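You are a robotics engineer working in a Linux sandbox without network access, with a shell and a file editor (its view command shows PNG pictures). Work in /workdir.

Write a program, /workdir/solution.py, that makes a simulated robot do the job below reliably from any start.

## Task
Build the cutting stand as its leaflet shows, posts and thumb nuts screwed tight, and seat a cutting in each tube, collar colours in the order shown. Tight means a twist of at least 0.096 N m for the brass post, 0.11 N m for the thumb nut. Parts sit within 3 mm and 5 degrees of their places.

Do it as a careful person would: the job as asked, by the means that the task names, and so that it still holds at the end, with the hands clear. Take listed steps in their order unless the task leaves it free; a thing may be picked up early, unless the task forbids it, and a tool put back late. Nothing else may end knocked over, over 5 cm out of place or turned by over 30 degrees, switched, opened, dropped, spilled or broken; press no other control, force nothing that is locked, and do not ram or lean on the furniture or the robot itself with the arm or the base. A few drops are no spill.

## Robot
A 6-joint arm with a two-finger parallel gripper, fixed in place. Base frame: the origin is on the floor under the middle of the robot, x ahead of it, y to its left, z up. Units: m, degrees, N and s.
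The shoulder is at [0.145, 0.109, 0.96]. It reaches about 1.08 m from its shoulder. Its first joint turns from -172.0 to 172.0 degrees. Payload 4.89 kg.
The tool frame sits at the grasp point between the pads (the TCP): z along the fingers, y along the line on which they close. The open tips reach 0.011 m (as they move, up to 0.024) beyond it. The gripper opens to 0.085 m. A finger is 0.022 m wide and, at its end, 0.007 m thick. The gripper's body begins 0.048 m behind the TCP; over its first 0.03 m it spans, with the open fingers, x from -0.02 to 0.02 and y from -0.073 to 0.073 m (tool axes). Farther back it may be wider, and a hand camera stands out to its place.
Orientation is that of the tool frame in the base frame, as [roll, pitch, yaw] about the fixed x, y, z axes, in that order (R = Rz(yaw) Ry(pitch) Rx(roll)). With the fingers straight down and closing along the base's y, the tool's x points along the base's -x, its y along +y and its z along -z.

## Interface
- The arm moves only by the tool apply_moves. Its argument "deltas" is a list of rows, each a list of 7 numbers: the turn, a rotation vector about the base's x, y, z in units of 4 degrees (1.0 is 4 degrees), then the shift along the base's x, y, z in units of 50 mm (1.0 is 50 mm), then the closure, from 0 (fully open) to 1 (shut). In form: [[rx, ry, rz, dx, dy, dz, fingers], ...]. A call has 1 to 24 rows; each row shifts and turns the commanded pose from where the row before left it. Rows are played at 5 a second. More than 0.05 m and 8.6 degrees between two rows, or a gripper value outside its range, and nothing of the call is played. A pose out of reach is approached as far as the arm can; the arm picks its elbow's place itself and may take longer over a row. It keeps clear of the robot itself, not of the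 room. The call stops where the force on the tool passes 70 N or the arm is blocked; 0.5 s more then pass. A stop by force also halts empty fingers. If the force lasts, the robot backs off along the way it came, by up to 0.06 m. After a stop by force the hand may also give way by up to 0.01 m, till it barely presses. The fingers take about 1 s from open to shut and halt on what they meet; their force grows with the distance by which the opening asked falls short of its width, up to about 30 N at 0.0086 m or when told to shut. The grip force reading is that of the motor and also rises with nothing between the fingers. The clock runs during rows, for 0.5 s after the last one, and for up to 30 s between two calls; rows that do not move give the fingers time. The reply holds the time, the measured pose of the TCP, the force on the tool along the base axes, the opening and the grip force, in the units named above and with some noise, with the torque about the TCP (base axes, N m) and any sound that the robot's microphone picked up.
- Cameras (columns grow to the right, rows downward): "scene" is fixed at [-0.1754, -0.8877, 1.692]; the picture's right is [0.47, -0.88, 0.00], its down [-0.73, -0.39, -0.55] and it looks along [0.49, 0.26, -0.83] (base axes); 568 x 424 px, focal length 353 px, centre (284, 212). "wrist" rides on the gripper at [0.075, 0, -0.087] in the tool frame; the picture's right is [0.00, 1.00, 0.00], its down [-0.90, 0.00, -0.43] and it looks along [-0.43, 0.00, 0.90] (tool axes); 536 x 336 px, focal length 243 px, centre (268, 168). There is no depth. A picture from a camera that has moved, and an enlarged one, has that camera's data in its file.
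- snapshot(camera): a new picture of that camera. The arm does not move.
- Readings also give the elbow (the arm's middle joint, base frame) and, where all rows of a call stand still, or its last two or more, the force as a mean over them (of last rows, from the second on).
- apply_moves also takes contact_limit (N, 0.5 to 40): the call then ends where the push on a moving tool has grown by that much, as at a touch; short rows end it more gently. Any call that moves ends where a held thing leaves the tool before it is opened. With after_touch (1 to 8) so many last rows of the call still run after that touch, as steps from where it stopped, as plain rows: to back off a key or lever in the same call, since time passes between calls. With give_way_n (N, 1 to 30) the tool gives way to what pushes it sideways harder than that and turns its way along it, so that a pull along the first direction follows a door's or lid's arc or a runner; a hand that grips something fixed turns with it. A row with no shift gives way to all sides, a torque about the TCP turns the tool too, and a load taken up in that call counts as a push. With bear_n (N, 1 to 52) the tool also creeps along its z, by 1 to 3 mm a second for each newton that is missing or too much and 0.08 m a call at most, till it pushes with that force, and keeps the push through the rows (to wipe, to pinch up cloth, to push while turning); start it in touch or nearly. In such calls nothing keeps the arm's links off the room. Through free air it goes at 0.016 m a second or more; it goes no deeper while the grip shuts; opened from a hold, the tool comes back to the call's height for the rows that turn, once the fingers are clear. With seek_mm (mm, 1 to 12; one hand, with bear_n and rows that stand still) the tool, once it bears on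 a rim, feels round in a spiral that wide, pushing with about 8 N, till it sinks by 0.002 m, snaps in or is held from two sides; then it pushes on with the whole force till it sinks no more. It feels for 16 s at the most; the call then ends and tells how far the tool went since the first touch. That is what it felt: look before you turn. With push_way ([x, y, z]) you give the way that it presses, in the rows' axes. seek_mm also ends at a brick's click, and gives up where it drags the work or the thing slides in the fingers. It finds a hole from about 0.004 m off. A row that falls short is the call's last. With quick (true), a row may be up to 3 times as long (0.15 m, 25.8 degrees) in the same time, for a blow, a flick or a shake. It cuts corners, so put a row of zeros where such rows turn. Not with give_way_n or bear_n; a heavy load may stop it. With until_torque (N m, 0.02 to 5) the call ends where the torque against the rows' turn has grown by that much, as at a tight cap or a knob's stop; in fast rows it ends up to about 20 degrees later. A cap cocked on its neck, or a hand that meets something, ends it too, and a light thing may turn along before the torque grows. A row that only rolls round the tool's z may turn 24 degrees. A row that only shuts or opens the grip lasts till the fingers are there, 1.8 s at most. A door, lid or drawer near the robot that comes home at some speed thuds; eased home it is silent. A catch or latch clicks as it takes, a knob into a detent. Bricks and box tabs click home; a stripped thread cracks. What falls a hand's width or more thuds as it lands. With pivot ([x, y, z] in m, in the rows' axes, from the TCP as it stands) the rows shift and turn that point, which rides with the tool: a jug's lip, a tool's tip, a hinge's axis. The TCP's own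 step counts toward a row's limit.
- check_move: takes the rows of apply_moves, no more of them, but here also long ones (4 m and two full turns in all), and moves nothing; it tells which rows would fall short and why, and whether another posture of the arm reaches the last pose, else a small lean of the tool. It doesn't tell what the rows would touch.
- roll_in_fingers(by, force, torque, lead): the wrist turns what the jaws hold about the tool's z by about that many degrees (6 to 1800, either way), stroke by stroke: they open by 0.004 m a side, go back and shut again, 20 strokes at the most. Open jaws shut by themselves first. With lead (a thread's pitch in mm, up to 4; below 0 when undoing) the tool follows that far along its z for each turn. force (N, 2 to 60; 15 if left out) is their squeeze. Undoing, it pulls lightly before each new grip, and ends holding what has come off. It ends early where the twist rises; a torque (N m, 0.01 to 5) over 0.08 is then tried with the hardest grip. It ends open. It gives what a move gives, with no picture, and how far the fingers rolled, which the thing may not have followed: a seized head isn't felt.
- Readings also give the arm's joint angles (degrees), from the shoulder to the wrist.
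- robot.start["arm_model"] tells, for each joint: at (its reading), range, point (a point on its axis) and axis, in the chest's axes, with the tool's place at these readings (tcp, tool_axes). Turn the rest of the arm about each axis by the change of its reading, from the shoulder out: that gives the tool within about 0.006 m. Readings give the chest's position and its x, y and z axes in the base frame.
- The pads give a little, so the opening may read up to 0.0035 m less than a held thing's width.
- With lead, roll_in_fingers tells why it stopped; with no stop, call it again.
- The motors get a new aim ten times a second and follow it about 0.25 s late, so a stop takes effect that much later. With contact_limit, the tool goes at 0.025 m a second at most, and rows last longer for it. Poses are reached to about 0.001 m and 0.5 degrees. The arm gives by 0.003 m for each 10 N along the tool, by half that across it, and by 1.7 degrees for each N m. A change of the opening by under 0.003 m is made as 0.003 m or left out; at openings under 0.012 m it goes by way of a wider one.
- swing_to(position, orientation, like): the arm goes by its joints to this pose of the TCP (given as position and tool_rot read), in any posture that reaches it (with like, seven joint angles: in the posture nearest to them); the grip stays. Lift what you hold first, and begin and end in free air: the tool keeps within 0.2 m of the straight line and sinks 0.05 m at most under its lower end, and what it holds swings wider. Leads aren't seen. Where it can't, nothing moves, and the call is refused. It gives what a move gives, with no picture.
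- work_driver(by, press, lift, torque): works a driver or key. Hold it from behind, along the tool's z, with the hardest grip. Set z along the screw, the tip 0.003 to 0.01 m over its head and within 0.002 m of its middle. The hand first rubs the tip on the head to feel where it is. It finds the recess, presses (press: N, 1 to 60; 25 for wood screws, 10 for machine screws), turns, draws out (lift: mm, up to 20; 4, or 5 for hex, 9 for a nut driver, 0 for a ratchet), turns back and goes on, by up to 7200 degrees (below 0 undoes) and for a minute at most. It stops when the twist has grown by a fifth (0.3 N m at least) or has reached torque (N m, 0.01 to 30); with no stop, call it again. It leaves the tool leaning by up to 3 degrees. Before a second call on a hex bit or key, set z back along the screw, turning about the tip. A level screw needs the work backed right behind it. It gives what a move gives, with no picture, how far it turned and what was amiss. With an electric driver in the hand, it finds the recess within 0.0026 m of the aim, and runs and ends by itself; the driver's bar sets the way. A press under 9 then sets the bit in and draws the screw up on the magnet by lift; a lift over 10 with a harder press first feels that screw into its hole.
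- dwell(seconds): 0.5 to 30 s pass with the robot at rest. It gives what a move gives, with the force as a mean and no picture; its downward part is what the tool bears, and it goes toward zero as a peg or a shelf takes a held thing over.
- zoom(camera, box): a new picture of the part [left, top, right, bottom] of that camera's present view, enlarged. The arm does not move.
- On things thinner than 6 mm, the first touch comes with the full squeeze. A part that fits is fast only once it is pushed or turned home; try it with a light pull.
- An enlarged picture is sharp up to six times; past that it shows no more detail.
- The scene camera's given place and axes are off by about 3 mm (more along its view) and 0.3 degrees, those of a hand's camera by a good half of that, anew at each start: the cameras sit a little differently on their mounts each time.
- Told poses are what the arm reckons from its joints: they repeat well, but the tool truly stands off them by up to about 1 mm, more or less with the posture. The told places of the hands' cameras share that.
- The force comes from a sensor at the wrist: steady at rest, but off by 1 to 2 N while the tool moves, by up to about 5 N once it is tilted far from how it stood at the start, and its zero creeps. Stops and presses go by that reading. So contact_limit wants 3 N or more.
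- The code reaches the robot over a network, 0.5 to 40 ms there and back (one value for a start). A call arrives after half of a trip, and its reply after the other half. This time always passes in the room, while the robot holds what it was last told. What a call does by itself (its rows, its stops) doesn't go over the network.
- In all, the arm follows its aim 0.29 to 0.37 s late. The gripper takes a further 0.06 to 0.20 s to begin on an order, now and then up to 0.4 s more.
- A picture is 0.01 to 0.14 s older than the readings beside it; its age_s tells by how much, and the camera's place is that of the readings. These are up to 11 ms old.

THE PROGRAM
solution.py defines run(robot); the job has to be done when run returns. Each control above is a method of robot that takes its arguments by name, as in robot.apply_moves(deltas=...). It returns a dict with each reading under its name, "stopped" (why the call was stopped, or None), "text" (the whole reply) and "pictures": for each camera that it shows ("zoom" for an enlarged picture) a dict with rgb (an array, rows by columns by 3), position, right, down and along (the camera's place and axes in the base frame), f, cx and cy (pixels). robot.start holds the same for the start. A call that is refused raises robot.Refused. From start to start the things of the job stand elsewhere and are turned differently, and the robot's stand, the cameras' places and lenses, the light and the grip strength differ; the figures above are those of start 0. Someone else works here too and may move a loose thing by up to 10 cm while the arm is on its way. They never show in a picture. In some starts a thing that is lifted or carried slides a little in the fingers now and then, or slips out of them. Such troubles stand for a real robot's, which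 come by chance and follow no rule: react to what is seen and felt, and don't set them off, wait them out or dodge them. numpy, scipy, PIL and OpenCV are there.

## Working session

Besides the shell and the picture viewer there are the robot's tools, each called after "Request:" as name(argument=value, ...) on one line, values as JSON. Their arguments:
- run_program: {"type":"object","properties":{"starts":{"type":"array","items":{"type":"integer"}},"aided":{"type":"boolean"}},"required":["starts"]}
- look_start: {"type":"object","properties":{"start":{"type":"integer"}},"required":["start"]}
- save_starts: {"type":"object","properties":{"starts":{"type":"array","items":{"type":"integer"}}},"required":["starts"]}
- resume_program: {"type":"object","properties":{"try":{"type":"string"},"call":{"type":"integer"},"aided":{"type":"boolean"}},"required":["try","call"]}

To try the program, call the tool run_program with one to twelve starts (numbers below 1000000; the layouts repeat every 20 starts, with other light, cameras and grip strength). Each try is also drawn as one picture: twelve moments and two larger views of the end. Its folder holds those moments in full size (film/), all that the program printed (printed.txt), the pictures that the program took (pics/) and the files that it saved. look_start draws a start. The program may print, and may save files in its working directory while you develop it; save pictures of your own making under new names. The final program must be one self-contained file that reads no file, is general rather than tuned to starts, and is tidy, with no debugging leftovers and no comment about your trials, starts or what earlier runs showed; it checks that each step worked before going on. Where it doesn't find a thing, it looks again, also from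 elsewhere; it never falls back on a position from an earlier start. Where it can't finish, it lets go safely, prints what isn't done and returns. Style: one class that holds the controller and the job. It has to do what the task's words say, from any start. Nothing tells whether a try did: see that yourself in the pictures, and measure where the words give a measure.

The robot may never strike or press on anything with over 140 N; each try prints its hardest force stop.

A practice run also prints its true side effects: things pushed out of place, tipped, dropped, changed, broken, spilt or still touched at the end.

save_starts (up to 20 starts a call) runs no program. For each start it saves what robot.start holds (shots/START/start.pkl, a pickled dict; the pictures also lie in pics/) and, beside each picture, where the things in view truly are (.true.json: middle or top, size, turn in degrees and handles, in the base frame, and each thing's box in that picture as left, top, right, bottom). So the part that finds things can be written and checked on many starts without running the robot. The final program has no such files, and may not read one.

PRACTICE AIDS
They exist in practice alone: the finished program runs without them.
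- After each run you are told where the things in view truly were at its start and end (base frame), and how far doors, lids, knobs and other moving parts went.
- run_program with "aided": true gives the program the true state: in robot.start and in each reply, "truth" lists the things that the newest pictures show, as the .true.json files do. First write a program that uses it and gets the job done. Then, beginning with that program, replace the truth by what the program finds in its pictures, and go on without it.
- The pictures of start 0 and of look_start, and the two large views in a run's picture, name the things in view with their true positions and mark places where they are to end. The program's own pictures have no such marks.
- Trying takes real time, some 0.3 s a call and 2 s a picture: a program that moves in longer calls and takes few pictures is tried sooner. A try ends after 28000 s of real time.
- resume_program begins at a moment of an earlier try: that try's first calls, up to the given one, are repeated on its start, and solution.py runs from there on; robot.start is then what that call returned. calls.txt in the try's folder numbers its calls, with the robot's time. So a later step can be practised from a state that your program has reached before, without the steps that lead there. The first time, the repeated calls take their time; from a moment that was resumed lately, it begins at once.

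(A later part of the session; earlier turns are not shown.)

View /workdir/view/a.png

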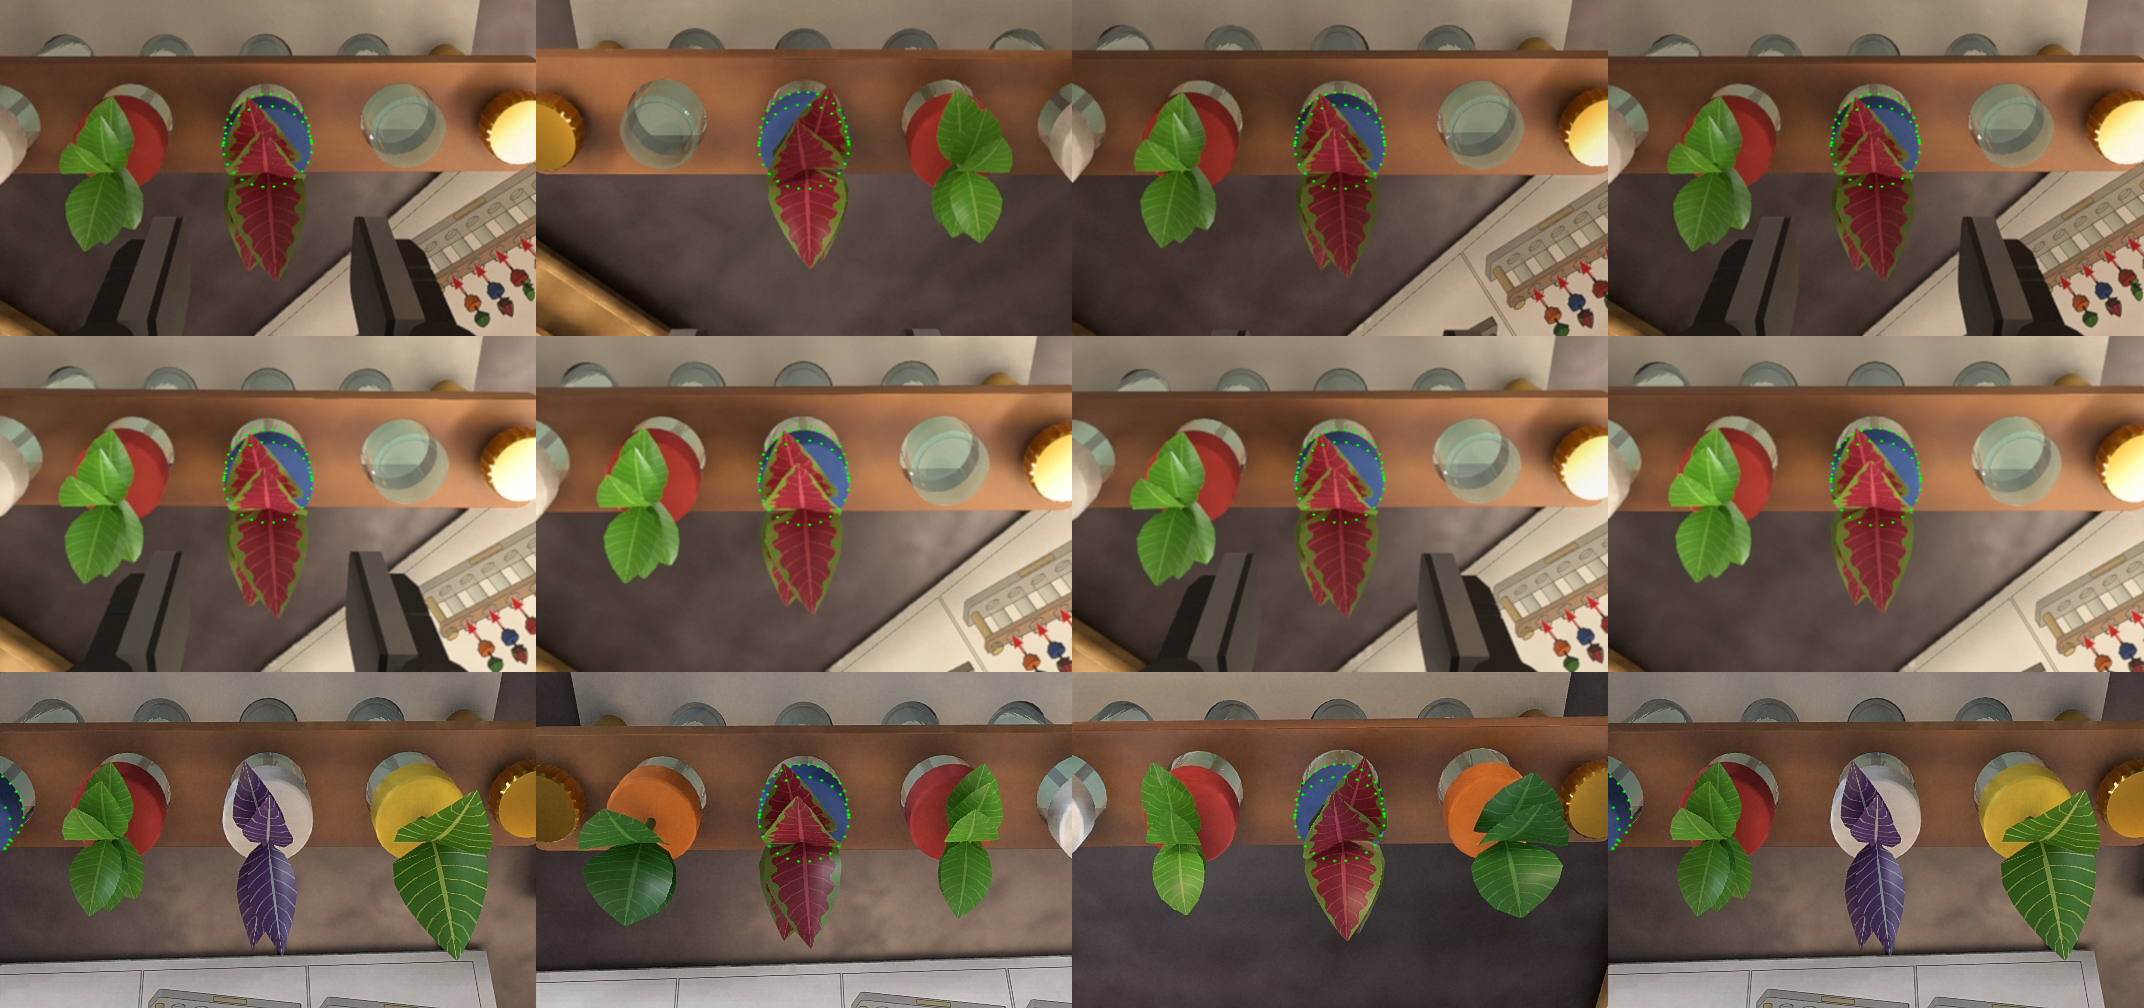

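```bash
cd /workdir && L(){ awk -v a=$2 -v b=$3 '{n=($1=="!")?$2:$1} n+0>=a && n+0<=b' runs/022_start$1/log.txt | grep -v TRUTH | sed 's/yaw 0.0 tilt 0.0//; s/stopped in row//' | cut -c1-170; }; echo 101; L 101 300 338 | grep -v stock; echo; for s in 85 99 100 101 102 104 106 107 109 114 115; do echo "$s: $(grep ' base ' runs/022_start$s/log.txt | tail -1 | sed 's/.*yaw \(.*\) tilt.*ERR/\1/') | $(grep -E 'lowered' runs/022_start$s/log.txt | grep -v cutting | awk '{a=($4=="thumb")?$6:$5; if (a>0) printf "%s%s ", $4, a}') | $(grep started runs/022_start$s/log.txt | awk '{printf "%s ",$4}')"; done; L 109 112 123; L 115 168 180; L 100 110 118
```

```text
101
303 988.9 grip cutting 0.025 3.200 [0.7, -0.1, 1.6]
305 990.7 held cutting 0.699 0.698 [ 0.0044 -0.1007 -0.0458] 0.000 - [ 0.6347 -0.3919  0.979 ] yaw -43.7 tilt 0.2 ERR [ 0.8 -0.4  1. ] tyaw -44.0 ttilt 0 w 0.0252
308 997.9 stand 0.850 [ 0.3207 -0.6849  0.7719] yaw -64.4 tilt 0.0 ERR [-0.3  0.1 -0.1] tyaw -64.0 ttilt 0
309 997.9 held cutting 0.675 0.675 [ 0.0095 -0.0763 -0.0972] -0.000 - [ 0.3182 -0.6859  1.0013] yaw 115.6 tilt 0.3 ERR [1.1 0.3 1.7] tyaw 116.0 ttilt 0 w 0.0252
311 1000.1 held cutting 0.688 0.690 [ 0.0006 -0.0704 -0.0769] -0.000 - [ 0.2766 -0.5931  0.9573] yaw 115.1 tilt 0.1 ERR [0.5 0.4 1.7] tyaw 115.0 ttilt 0 w 0.0252
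314 1006.0 lowered cutting 0 [ 0.0004 -0.0005 -0.0018] [0.9, -0.6, 0.4] True
317 1008.5 placed cutting 0.739 [ 0.2781 -0.5941  0.8689]  ERR [ 0.1 -0.1 -2.1] tyaw 116.0 ttilt 0 [ 0.5 -0.6  0. ]
319 1012.4 close cutting 0.714 [ 0.5006 -0.2635  0.8489]  ERR [-1.4 -1.5 -1.1] tyaw -44.0 ttilt 0
321 1016.2 over cutting 0.764 [ 0.5007 -0.2635  0.8489] yaw -43.7 tilt 0.0 ERR [-1.3 -1.5 -1.1] tyaw -44.0 ttilt 0
327 1024.0 grip cutting 0.025 3.600 [1.5, -0.4, 0.8]
329 1025.9 held cutting 0.671 0.671 [ 0.0398 -0.1056 -0.1218] 0.000 - [ 0.4999 -0.263   0.9797] yaw -43.7 tilt 0.0 ERR [1.5 0.1 0.3] tyaw -44.0 ttilt 0 w 0.0248
332 1033.0 stand 0.856 [ 0.3203 -0.685   0.7719] yaw -64.4 tilt 0.0 ERR [-0.7  0.  -0.1] tyaw -64.0 ttilt 0
333 1033.0 held cutting 0.660 0.660 [ 0.2 -0.1 -0.5] 0.000 - [ 0.3184 -0.6841  0.9999] yaw 115.2 tilt 0.2 ERR [ 1.7 -0.2  1.1] tyaw 115.0 ttilt 0 w 0.0248
335 1035.3 held cutting 0.712 0.714 [ 0.3 -0.1 -0.6] 0.000 - [ 0.2995 -0.6384  0.9574] yaw 115.2 tilt 0.2 ERR [1.6 0.1 0.6] tyaw 115.0 ttilt 0 w 0.0248
338 1040.9 lowered cutting 0 [0.0004 0.0001 0.004 ] [1.5, -0.5, 0.7] True

85: -0.5 [ 0.   0.3 -0.3] tyaw -1.0 ttilt 0 [ 75.6   0.5 -87.5] |  | 0.000 0.000 0.000 0.000 
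99: 61.1 [-0.1  0.3  1.3] tyaw -119.0 ttilt 0 [ 75.4   0.1 -88.3] | tube1  | 0.000 0.000 0.000 0.000 
100: 45.3 [0.1 0.2 1.2] tyaw -134.0 ttilt 0 [ 76.1   0.  -88.5] | rail1 rail2  | 0.000 0.000 0.000 0.000 
101: 115.9 [ 0.2 -0.4 -0.1] tyaw -64.0 ttilt 0 [ 78.8  -0.1 -90.9] |  | -0.000 0.000 0.000 0.000 
102: 57.2 [ 0.  -0.1 -0.8] tyaw -123.0 ttilt 0 [ 76.3   0.8 -89.1] |  | 0.000 0.000 0.000 0.000 
104: 43.9 [ 0.6  0.1 -0.1] tyaw -136.0 ttilt 0 [ 74.1   0.3 -86.1] | tube1  | -0.000 -0.000 0.000 0.000 
106: 34.5 [-0.7 -0.6  0. ] tyaw -145.0 ttilt 0 [ 75.1   1.1 -85.8] |  | 0.000 -0.000 0.000 0.000 
107: 40.8 [-0.3  0.5  0. ] tyaw -139.0 ttilt 0 [ 76.3   1.  -87.6] | tube1  | 0.000 0.000 0.000 0.000 
109: 44.0 [0.3 0.3 0.7] tyaw -136.0 ttilt 0 [ 76.3   0.4 -90.4] | rail1 rail2 thumb1  | 0.000 0.000 -0.000 0.000 
114: 177.3 [-0.4 -0.3 -0.1] tyaw -3.0 ttilt 0 [ 74.1  -0.6 -87.8] |  | -0.000 0.000 0.000 0.000 
115: 85.0 [ 0.8  0.9 -0.6] tyaw -95.0 ttilt 0 [ 76.8   0.2 -89.8] | thumb1 thumb2  | 0.000 0.000 0.000 0.000 
112 401.9 held rail 0.785 0.787 [-0.4  0.1 -3.8] -0.095 - [ 0.435  -0.6508  0.8981] yaw 44.0 tilt 0.1 ERR [ 0.1 -0.1 -4.1] tyaw -136.0 ttilt 0 w 0.044
117 407.5 lowered rail 0 [-0.0001 -0.0004  0.0034] [-0.1, 0.0, 0.4] True
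118 408.7 lowered rail 1 [-0.0001 -0.0004  0.0034] [-0.3, 0.2, 0.6] True
   ! 119 apply_moves {'the tool went since the first touch': '[-0.0006, -0.0015, -0.0032]'}  [0.4339, -0.6521, 0.8624] [8.6, 11.0, 7.3] 0.0444
119 425.9 lowered rail 2 [-0.0008 -0.0018  0.0001] [8.6, 11.0, 7.3] True
122 428.7 placed rail 0.843 [ 0.4333 -0.6524  0.8547] yaw -136.7 tilt 0.0 ERR [0.3 0.6 0.7] tyaw -136.0 ttilt 0 [-1.  -1.7  0. ]
122 428.7 stock ('thumb nut', None) [(0.77, array([ 0.1545, -0.7563,  0.7747])), (0.71, array([ 0.2179, -0.8195,  0.7747]))]
169 613.8 stand 0.852 [ 0.3236 -0.7018  0.7714] yaw -94.8 tilt 0.0 ERR [ 1.6  1.2 -0.6] tyaw -95.0 ttilt 0
170 613.8 held thumb nut 0.738 0.742 [-0.1  0.1 -2.5] 0.000 - [ 0.332  -0.7037  0.9637] yaw 94.0 tilt 0.2 ERR [-2.   0.6 -1.7] tyaw -38.0 ttilt 1 w 0.0256
172 616.2 held thumb nut 0.756 0.760 [-0.1  0.2 -2.5] -0.000 - [ 0.3097 -0.8437  0.8847] yaw 94.5 tilt 0.3 ERR [-1.7  0.4 -1.7] tyaw -38.0 ttilt 1 w 0.0256
174 618.5 lowered thumb nut 0 [0.0005 0.0003 0.0085] [-0.3, -0.1, 1.0] True
175 619.7 lowered thumb nut 1 [0.0005 0.0002 0.0084] [-0.3, 0.7, 1.0] True
   ! 176 apply_moves {'the tool went since the first touch': '[-0.0021, 0.0019, -0.0014]'}  [0.3092, -0.8417, 0.8897] [2.9, -12.4, 5.6] 0.0256
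176 637.0 lowered thumb nut 2 [-0.0013  0.0019  0.0069] [2.9, -12.4, 5.6] True
178 644.4 started 0.000 [-0.6, 0.5, -1.1] 83.300
179 710.2 rolled thumb nut 970.000 False [-0.0018  0.0018  0.0335]
180 775.5 rolled thumb nut 900.000 False [-0.0021  0.0021  0.0315]
113 390.1 lowered rail 0 [-0.0001 -0.0007  0.0071] [0.4, 0.4, 0.7] True
114 391.3 lowered rail 1 [-0.0001 -0.0008  0.007 ] [0.1, -0.6, 0.8] True
   ! 115 apply_moves {'stopped': ' 3: it sank and bears again, or is held from two sides; ', 'the tool went since the first touch': '[-0.002, 0.0003, -0.0071]'}  [0.4152,
115 396.6 lowered rail 2 [-0.0022 -0.0005 -0.0002] [0.0, 0.0, 0.9] True
118 399.1 placed rail 0.851 [ 0.3805 -0.7107  0.8552] yaw -134.8 tilt 0.0 ERR [0.5 0.3 1.2] tyaw -135.0 ttilt 0 [-1.6  0.1  0. ]
118 399.1 stock ('thumb nut', None) [(0.66, array([ 0.0699, -0.8251,  0.7752])), (0.57, array([ 0.1332, -0.8882,  0.7752]))]
```

```bash
cd /workdir && ls && wc -l vis.py job.py hooks.py && cat vis.py
```

```text
an.py
data.py
drops.py
dv.py
e1.py
e2.py
e3.py
e4.py
e5.py
e6.py
errs.pkl
geo.py
hooks.py
job.py
job_013.py
job_old.py
lib0.py
m1.py
m2.py
mont.py
montage.py
pics
q1.py
q2.py
q3.py
q4.py
q5.py
q6.py
r1.py
r2.py
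r3.py
r4.py
r5.py
reach.py
runs
shots
solution.py
start0
t1.py
t2.py
t3.py
t3b.py
t4.py
t5.py
t6.py
t7.py
view
vis.py
vis_old.py
  328 vis.py
  820 job.py
   66 hooks.py
 1214 total
from collections import namedtuple
from dataclasses import make_dataclass
from itertools import permutations, product, takewhile

import cv2
import numpy as np
from scipy.ndimage import map_coordinates, maximum_filter
from scipy.optimize import least_squares
from scipy.spatial.transform import Rotation

UP = np.array([0.0, 0.0, 1.0])
TABLE = 0.75

def unit(v):
    return v / (np.linalg.norm(v, axis=-1, keepdims=True) + 1e-12)


def spin(axis, degrees):
    return Rotation.from_euler(axis, degrees, degrees=True).as_matrix()


def bearing(v):
    return float(np.degrees(np.arctan2(v[1], v[0])))


def wrap(degrees):
    return (degrees + 180) % 360 - 180


class Pose(namedtuple("Pose", "p R")):
    """A place and an orientation."""

    def at(self, *point):
        return self.p + self.R @ np.array(point, float)

    def times(self, other):
        return Pose(self.at(*other.p), self.R @ other.R)

    def inverse(self):
        return Pose(-self.R.T @ self.p, self.R.T)

    def nudged(self, change):
        """Shifted along and turned (rad) about its own axes."""
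        return self.times(Pose(change[:3], Rotation.from_rotvec(change[3:]).as_matrix()))

    def turned(self, degrees):
        return Pose(self.p, self.R @ spin("z", degrees))

    def swung(self, point, degrees):
        """Turned about the upright line through the point."""
        turn = spin("z", degrees)
        return Pose(point + turn @ (self.p - point), turn @ self.R)

    def raised(self, height):
        return Pose(self.p + height * UP, self.R)

    @property
    def yaw(self):
        return bearing(self.R[:, 0])


def arc(radius, z, start=-180, end=180, x=0.0, count=16):
    a = np.radians(start + (np.arange(count) + 0.5) * (end - start) / count)
    c, s, o = np.cos(a), np.sin(a), np.zeros(count)
    return np.c_[x + radius * c, radius * s, z + o, -s, c, o]


def stroke(a, b, count):
    a, b = np.array(a, float), np.array(b, float)
    along = (np.arange(count)[:, None] + 0.5) / count
    return np.c_[a + along * (b - a), np.tile(unit(b - a), (count, 1))]


def flanks(radius, low, high, count):
    return np.vstack([stroke((0, y, low), (0, y, high), count) for y in (-radius, radius)])


def slab(length, width):
    x, y, m = length / 2, width / 2, 0.008
    return np.vstack([arc(0.0143, 0, x=k * 0.05) for k in range(-2, 3)]
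                     + [stroke((m - x, s * y, 0), (x - m, s * y, 0), 24) for s in (-1, 1)]
                     + [stroke((s * x, m - y, 0), (s * x, y - m, 0), 8) for s in (-1, 1)])


Shape = namedtuple("Shape", "edges round")
BASE = Shape(slab(0.31, 0.075), False)
RAIL = Shape(slab(0.31, 0.044), False)
HOLE = Shape(arc(0.0143, 0), False)
POST = Shape(np.vstack([flanks(0.009, 0.004, 0.066, 14), arc(0.009, 0, -70, 70, count=8),
                        arc(0.009, 0.07, -140, 140, count=12), flanks(0.003, 0.076, 0.089, 4)]), True)
NUT = Shape(np.vstack([arc(0.012, 0.016, count=24), arc(0.0127, 0.0058, -70, 70, count=10)]), True)
TUBE = Shape(np.vstack([flanks(0.0135, 0.035, 0.1, 12), arc(0.0135, 0.105, count=24)]), True)
LEAFLET = Shape(np.vstack([stroke((-0.205, y, 0), (0.205, y, 0), 20) for y in (0, 0.297)]
                          + [stroke((x, 0.005, 0), (x, 0.292, 0), 20) for x in (-0.21, 0.21)]), False)
COLLAR = Shape(np.vstack([flanks(0.015, 0.001, 0.011, 3), arc(0.015, 0, -85, 85, count=14),
                          arc(0.0148, 0.012, count=24)]), True)
SQUEEZED_COLLAR = Shape(COLLAR.edges * (1, 0.85, 1, 1, 0.85, 1), True)


def outline(shape, places, turn, eye):
    """Edge points and their directions for a shape at one or many places, as seen from eye."""
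    places = np.asarray(places)[..., None, :]
    if not shape.round:
        points = places + shape.edges[:, :3] @ turn.T
        return points, np.broadcast_to(shape.edges[:, 3:] @ turn.T, points.shape)
    axis = turn[:, 2]
    side = unit(np.cross(axis, eye - places))
    front = np.cross(side, axis)
    e = shape.edges[..., None]
    return (places + e[:, 0] * front + e[:, 1] * side + e[:, 2] * axis,
            e[:, 3] * front + e[:, 4] * side + e[:, 5] * axis)


def fingertip(width):
    return float(np.interp(width, [0.03, 0.045, 0.06, 0.085], [0.024, 0.022, 0.019, 0.011]))


def camera_pose(picture):
    u, _, vt = np.linalg.svd([picture["right"], picture["down"], picture["along"]])
    return Pose(np.array(picture["position"], float), (u @ vt).T)


def hidden(points, eye, box):
    """Which of the points lie behind the box, a pose with two opposite corners, as seen from eye."""
    pose, corners = box
    crossings = (np.array(corners) - pose.inverse().at(*eye))[:, None] / ((points - eye) @ pose.R + 1e-12)
    enter, leave = crossings.min(0).max(1), crossings.max(0).min(1)
    return (enter < leave) & (enter < 0.995) & (leave > 0)


class View:
    """A picture with its camera, which has the pose mount in the frame of its carrier."""

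    def __init__(self, picture, carrier, mount, width=None):
        self.rgb = picture["rgb"]
        self.tone = np.sqrt(self.rgb.astype(np.float32) + 4)
        self.light = cv2.GaussianBlur((self.rgb.astype(np.float32) / 255) ** 2.2 + 0.002, (0, 0), 0.8)
        self.f, self.centre = picture["f"], np.array([picture["cx"], picture["cy"]]) - 0.5
        self.carrier = carrier
        self.remount(mount)
        self.clear = np.zeros(self.rgb.shape[:2], np.uint8)
        self.clear[3:-3, 3:-3] = 1
        if width is not None:
            self.hide_fingers(carrier, width)

    def remount(self, mount):
        self.mount = mount
        self.eye, self.axes = self.carrier.times(mount)

    def hide_fingers(self, hand, width):
        y, z = width / 2 - 0.0005, fingertip(width) + 0.002
        solids = [[(0.012, y, z), (0.012, y + 0.014, z), (0.016, y, -0.048), (0.016, y + 0.03, z - 0.036)],
                  [(0.02, y, z - 0.044), (0.016, y + 0.032, z - 0.032), (0.02, y, -0.07), (0.02, 0.085, -0.062)],
                  [(0.022, 0, -0.055), (0.022, 0.04, -0.055), (0.035, 0, -0.07)]]
        for solid, side in product(solids, (-1, 1)):
            corners = [hand.at(s * a, side * b, c) for a, b, c in solid for s in (-1, 1)]
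            pixels = np.clip(self.project(np.array(corners)), -2e4, 2e4)
            cv2.fillConvexPoly(self.clear, cv2.convexHull(pixels.astype(np.int32)), 0)

    def project(self, points):
        q = (points - self.eye) @ self.axes
        return self.centre + self.f * q[..., :2] / np.maximum(q[..., 2:], 1e-3)

    def normals(self, points, tangents, pixels):
        return unit(self.project(points + 1e-4 * tangents) - pixels)[..., ::-1] * [1, -1]

    def hit(self, pixels, point, normal=UP):
        rays = np.concatenate([(pixels - self.centre) / self.f, np.ones_like(pixels[..., :1])], -1) @ self.axes.T
        return self.eye + rays * (((point - self.eye) @ normal) / (rays @ normal))[..., None]

    def sample(self, image, pixels):
        grid = np.clip(pixels, -9, 9999).astype(np.float32).reshape(-1, pixels.shape[-2], 2)
        values = cv2.remap(image, grid, None, cv2.INTER_LINEAR)
        return values.reshape(pixels.shape[:-1] + image.shape[2:])

    def shows(self, pixels):
        return self.sample(self.clear, pixels) > 0

    def scale(self, point):
        """Pixels to the metre at this point."""
        return self.f / np.linalg.norm(point - self.eye)

    def grain(self, blur):
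        """The direction of the picture's edges at twice its angle, of length 1 for a clear edge."""
        tone = cv2.GaussianBlur(self.tone, (0, 0), blur)
        gy, gx = np.gradient(tone, axis=(0, 1))
        xx, yy, xy = (gx * gx).sum(2), (gy * gy).sum(2), (gx * gy).sum(2)
        return np.dstack([xx - yy, 2 * xy]) / (xx + yy + (0.2 / blur) ** 2)[..., None]

    def edges_near(self, points, tangents, reach):
        """The strongest edge across each outline point: its pixel, normal and weight."""
        pixels = self.project(points)
        normals = self.normals(points, tangents, pixels)
        span = max(2.0, reach * self.scale(points.mean(0)))
        steps = np.arange(-np.ceil(span) - 1, np.ceil(span) + 1.1, 0.5)
        line = pixels[:, None] + steps[:, None] * normals[:, None]
        sideways = normals[:, None, ::-1] * [1, -1]
        profile = np.mean([self.sample(self.light, line + k * sideways) for k in (-1.5, 0, 1.5)], 0)
        profile = 3.6 * profile / (profile.mean(1, keepdims=True) + 0.002) ** 0.77
        rise, steps = np.linalg.norm(profile[:, 2:] - profile[:, :-2], axis=2), steps[1:-1]
        peaks = np.zeros_like(rise, bool)
        peaks[:, 1:-1] = (rise[:, 1:-1] >= rise[:, 2:]) & (rise[:, 1:-1] > rise[:, :-2])
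        best = np.clip(np.argmax(rise * peaks * np.exp(-0.5 * (steps / span) ** 2), 1), 1, len(steps) - 2)
        a, b, c = (rise[np.arange(len(points)), best + k] for k in (-1, 0, 1))
        offset = steps[best] + 0.25 * np.clip((a - c) / np.minimum(a - 2 * b + c, -1e-6), -2, 2)
        found = pixels + offset[:, None] * normals
        usable = self.shows(pixels) & self.shows(found) & (b > 0.12) & (b >= np.maximum(a, c))
        return found, normals, usable * np.minimum(b / 0.5, 1)


def likeness(views, shape, places, turn, blur):
    """How well the shape's outline lies on edges in the views (at most 1), for each of the places."""
    total, seen = np.zeros(len(places)), np.zeros(len(places))
    for view in views:
        middle = places + turn @ shape.edges[:, :3].mean(0)
        height, width = view.clear.shape
        inside = np.flatnonzero((np.abs(view.project(middle) / [width, height] - 0.5) < 0.7).all(1))
        if not len(inside):
            continue
        grain = view.grain(max(0.7, blur * view.scale(middle[inside].mean(0))))
        for batch in np.array_split(inside, 1 + len(inside) // 4000):
            points, tangents = outline(shape, places[batch], turn, view.eye)
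            pixels = view.project(points)
            n, g, shown = view.normals(points, tangents, pixels), view.sample(grain, pixels), view.shows(pixels)
            match = g[..., 0] * (n[..., 0] ** 2 - n[..., 1] ** 2) + g[..., 1] * 2 * n[..., 0] * n[..., 1]
            total[batch] += (match * shown).mean(1)
            seen[batch] += shown.mean(1)
    return total / np.maximum(seen, 0.4 * np.clip(len(views), 1, 3))


def rating(views, shape, pose):
    return float(likeness(views, shape, pose.p[None], pose.R, 0.0005)[0])


def ranked(views, shape, poses):
    return sorted(((rating(views, shape, pose), pose) for pose in poses), key=lambda item: -item[0])


def floor_grid(centre, radius, step):
    offsets = np.arange(-round(radius / step), round(radius / step) + 1) * step
    x, y = np.meshgrid(offsets, offsets, indexing="ij")
    return centre + np.dstack([x, y, 0 * x])


def summits(scores, spacing, count):
    tops = np.argwhere((scores == maximum_filter(scores, 2 * spacing + 1)) & (scores > 0))
    return [tuple(i) for i in sorted(tops, key=lambda i: -scores[tuple(i)])[:count]]


def fit(views, shape, pose, slack, reaches=(0.003, 0.0015, 0.0008, 0.0005), mount=(0,) * 6):
    """Move the pose till the outline lies on edges.

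    slack is the expected error along and about the pose's axes (m, rad). mount is the same for the
    camera's seat, and the views are left corrected by what is found for it.
    """
    slack = np.r_[slack, mount]
    free, seat = np.flatnonzero(slack), views[0].mount

    def moved(x):
        change = np.zeros(12)
        change[free] = x * slack[free]
        for view in views if any(mount) else ():
            view.remount(seat.nudged(change[6:]))
        return pose.nudged(change[:6])

    x = np.zeros(len(free))
    for reach in reaches:
        now = moved(x)
        found = [v.edges_near(*outline(shape, *now, v.eye), reach) for v in views]

        def misfit(y):
            trial = moved(y)
            return np.concatenate([((v.project(outline(shape, *trial, v.eye)[0]) - q) * n).sum(1) * w
                                   for v, (q, n, w) in zip(views, found)] + [0.5 * y])

        x = least_squares(misfit, x, loss="cauchy", f_scale=max(0.5, 600 * reach), max_nfev=12).x
    return moved(x)


def find_slabs(views, shape, centre, radius, count=3, step=0.003):
    """The likeliest level poses of a slab with five holes, the best first."""
    grid = floor_grid(centre, radius, step)
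    holes = likeness(views, HOLE, grid.reshape(-1, 3), np.eye(3), step / 2).reshape(grid.shape[:2])
    yaws = np.arange(0, 180, 1.5)
    rows = np.array([sum(cv2.warpAffine(holes, np.c_[np.eye(2), k * 0.05 / step * spin("z", yaw)[1::-1, 0]],
                                        holes.shape) for k in range(-2, 3)) for yaw in yaws])
    poses = [fit(views, shape, Pose(grid[i], spin("z", yaws[rows[:, i[0], i[1]].argmax()])),
                 (0.01, 0.01, 0.003, 0, 0, 0.05), (0.005, 0.003, 0.0015))
             for i in summits(rows.max(0), 8, count + 2)]
    return ranked(views, shape, poses)[:count]


def find_upright(views, shape, centre, radius, count, step=0.002):
    """The likeliest places of an upright round part, the best first."""
    grid = floor_grid(centre, radius, step)
    scores = likeness(views, shape, grid.reshape(-1, 3), np.eye(3), step / 2).reshape(grid.shape[:2])
    poses = [fit(views, shape, Pose(grid[i], np.eye(3)), (0.003, 0.003, 0, 0, 0, 0), (step, step / 2, 0.0006))
             for i in summits(scores, int(0.012 / step), count + 2)]
    return ranked(views, shape, poses)[:count]


def find_turned(views, shape, centre, radius, step, turns, slack, count):
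    """The likeliest poses of a shape that may have any of these orientations, the best first."""
    grid = floor_grid(centre, radius, step)
    scores = np.array([likeness(views, shape, grid.reshape(-1, 3), turn, step / 2).reshape(grid.shape[:2])
                       for turn in turns])
    poses = [fit(views, shape, Pose(grid[i, j], turns[k]), slack, (step, step / 2, step / 4, step / 8))
             for k, i, j in summits(scores, 2, count)]
    return ranked(views, shape, poses)


def find_leaflet(views, base):
    """The likeliest pose of a leaflet that leans near the base: x along its foot, y up the sheet."""
    turns = [spin("z", bearing(base.p) - 90 + yaw) @ spin("x", 60) for yaw in range(-60, 61, 4)]
    return find_turned(views, LEAFLET, np.r_[base.p[:2], TABLE + 0.004], 0.42, 0.012, turns,
                       (0.01, 0.003, 0.01, 0.02, 0.05, 0.03), 8)[0]


def colours(views, points):
    """The linear colours that the views show at these points."""
    pixels = [view.project(points)[None] for view in views]
    return np.vstack([view.sample(view.light, q)[view.shows(q)] for view, q in zip(views, pixels)])


def tint(colour, white):
    """A colour without its brightness and without the cast of the light."""
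    colour = (colour / white) ** (1 / 2.2)
    return colour / (colour.max(-1, keepdims=True) + 1e-9)
```

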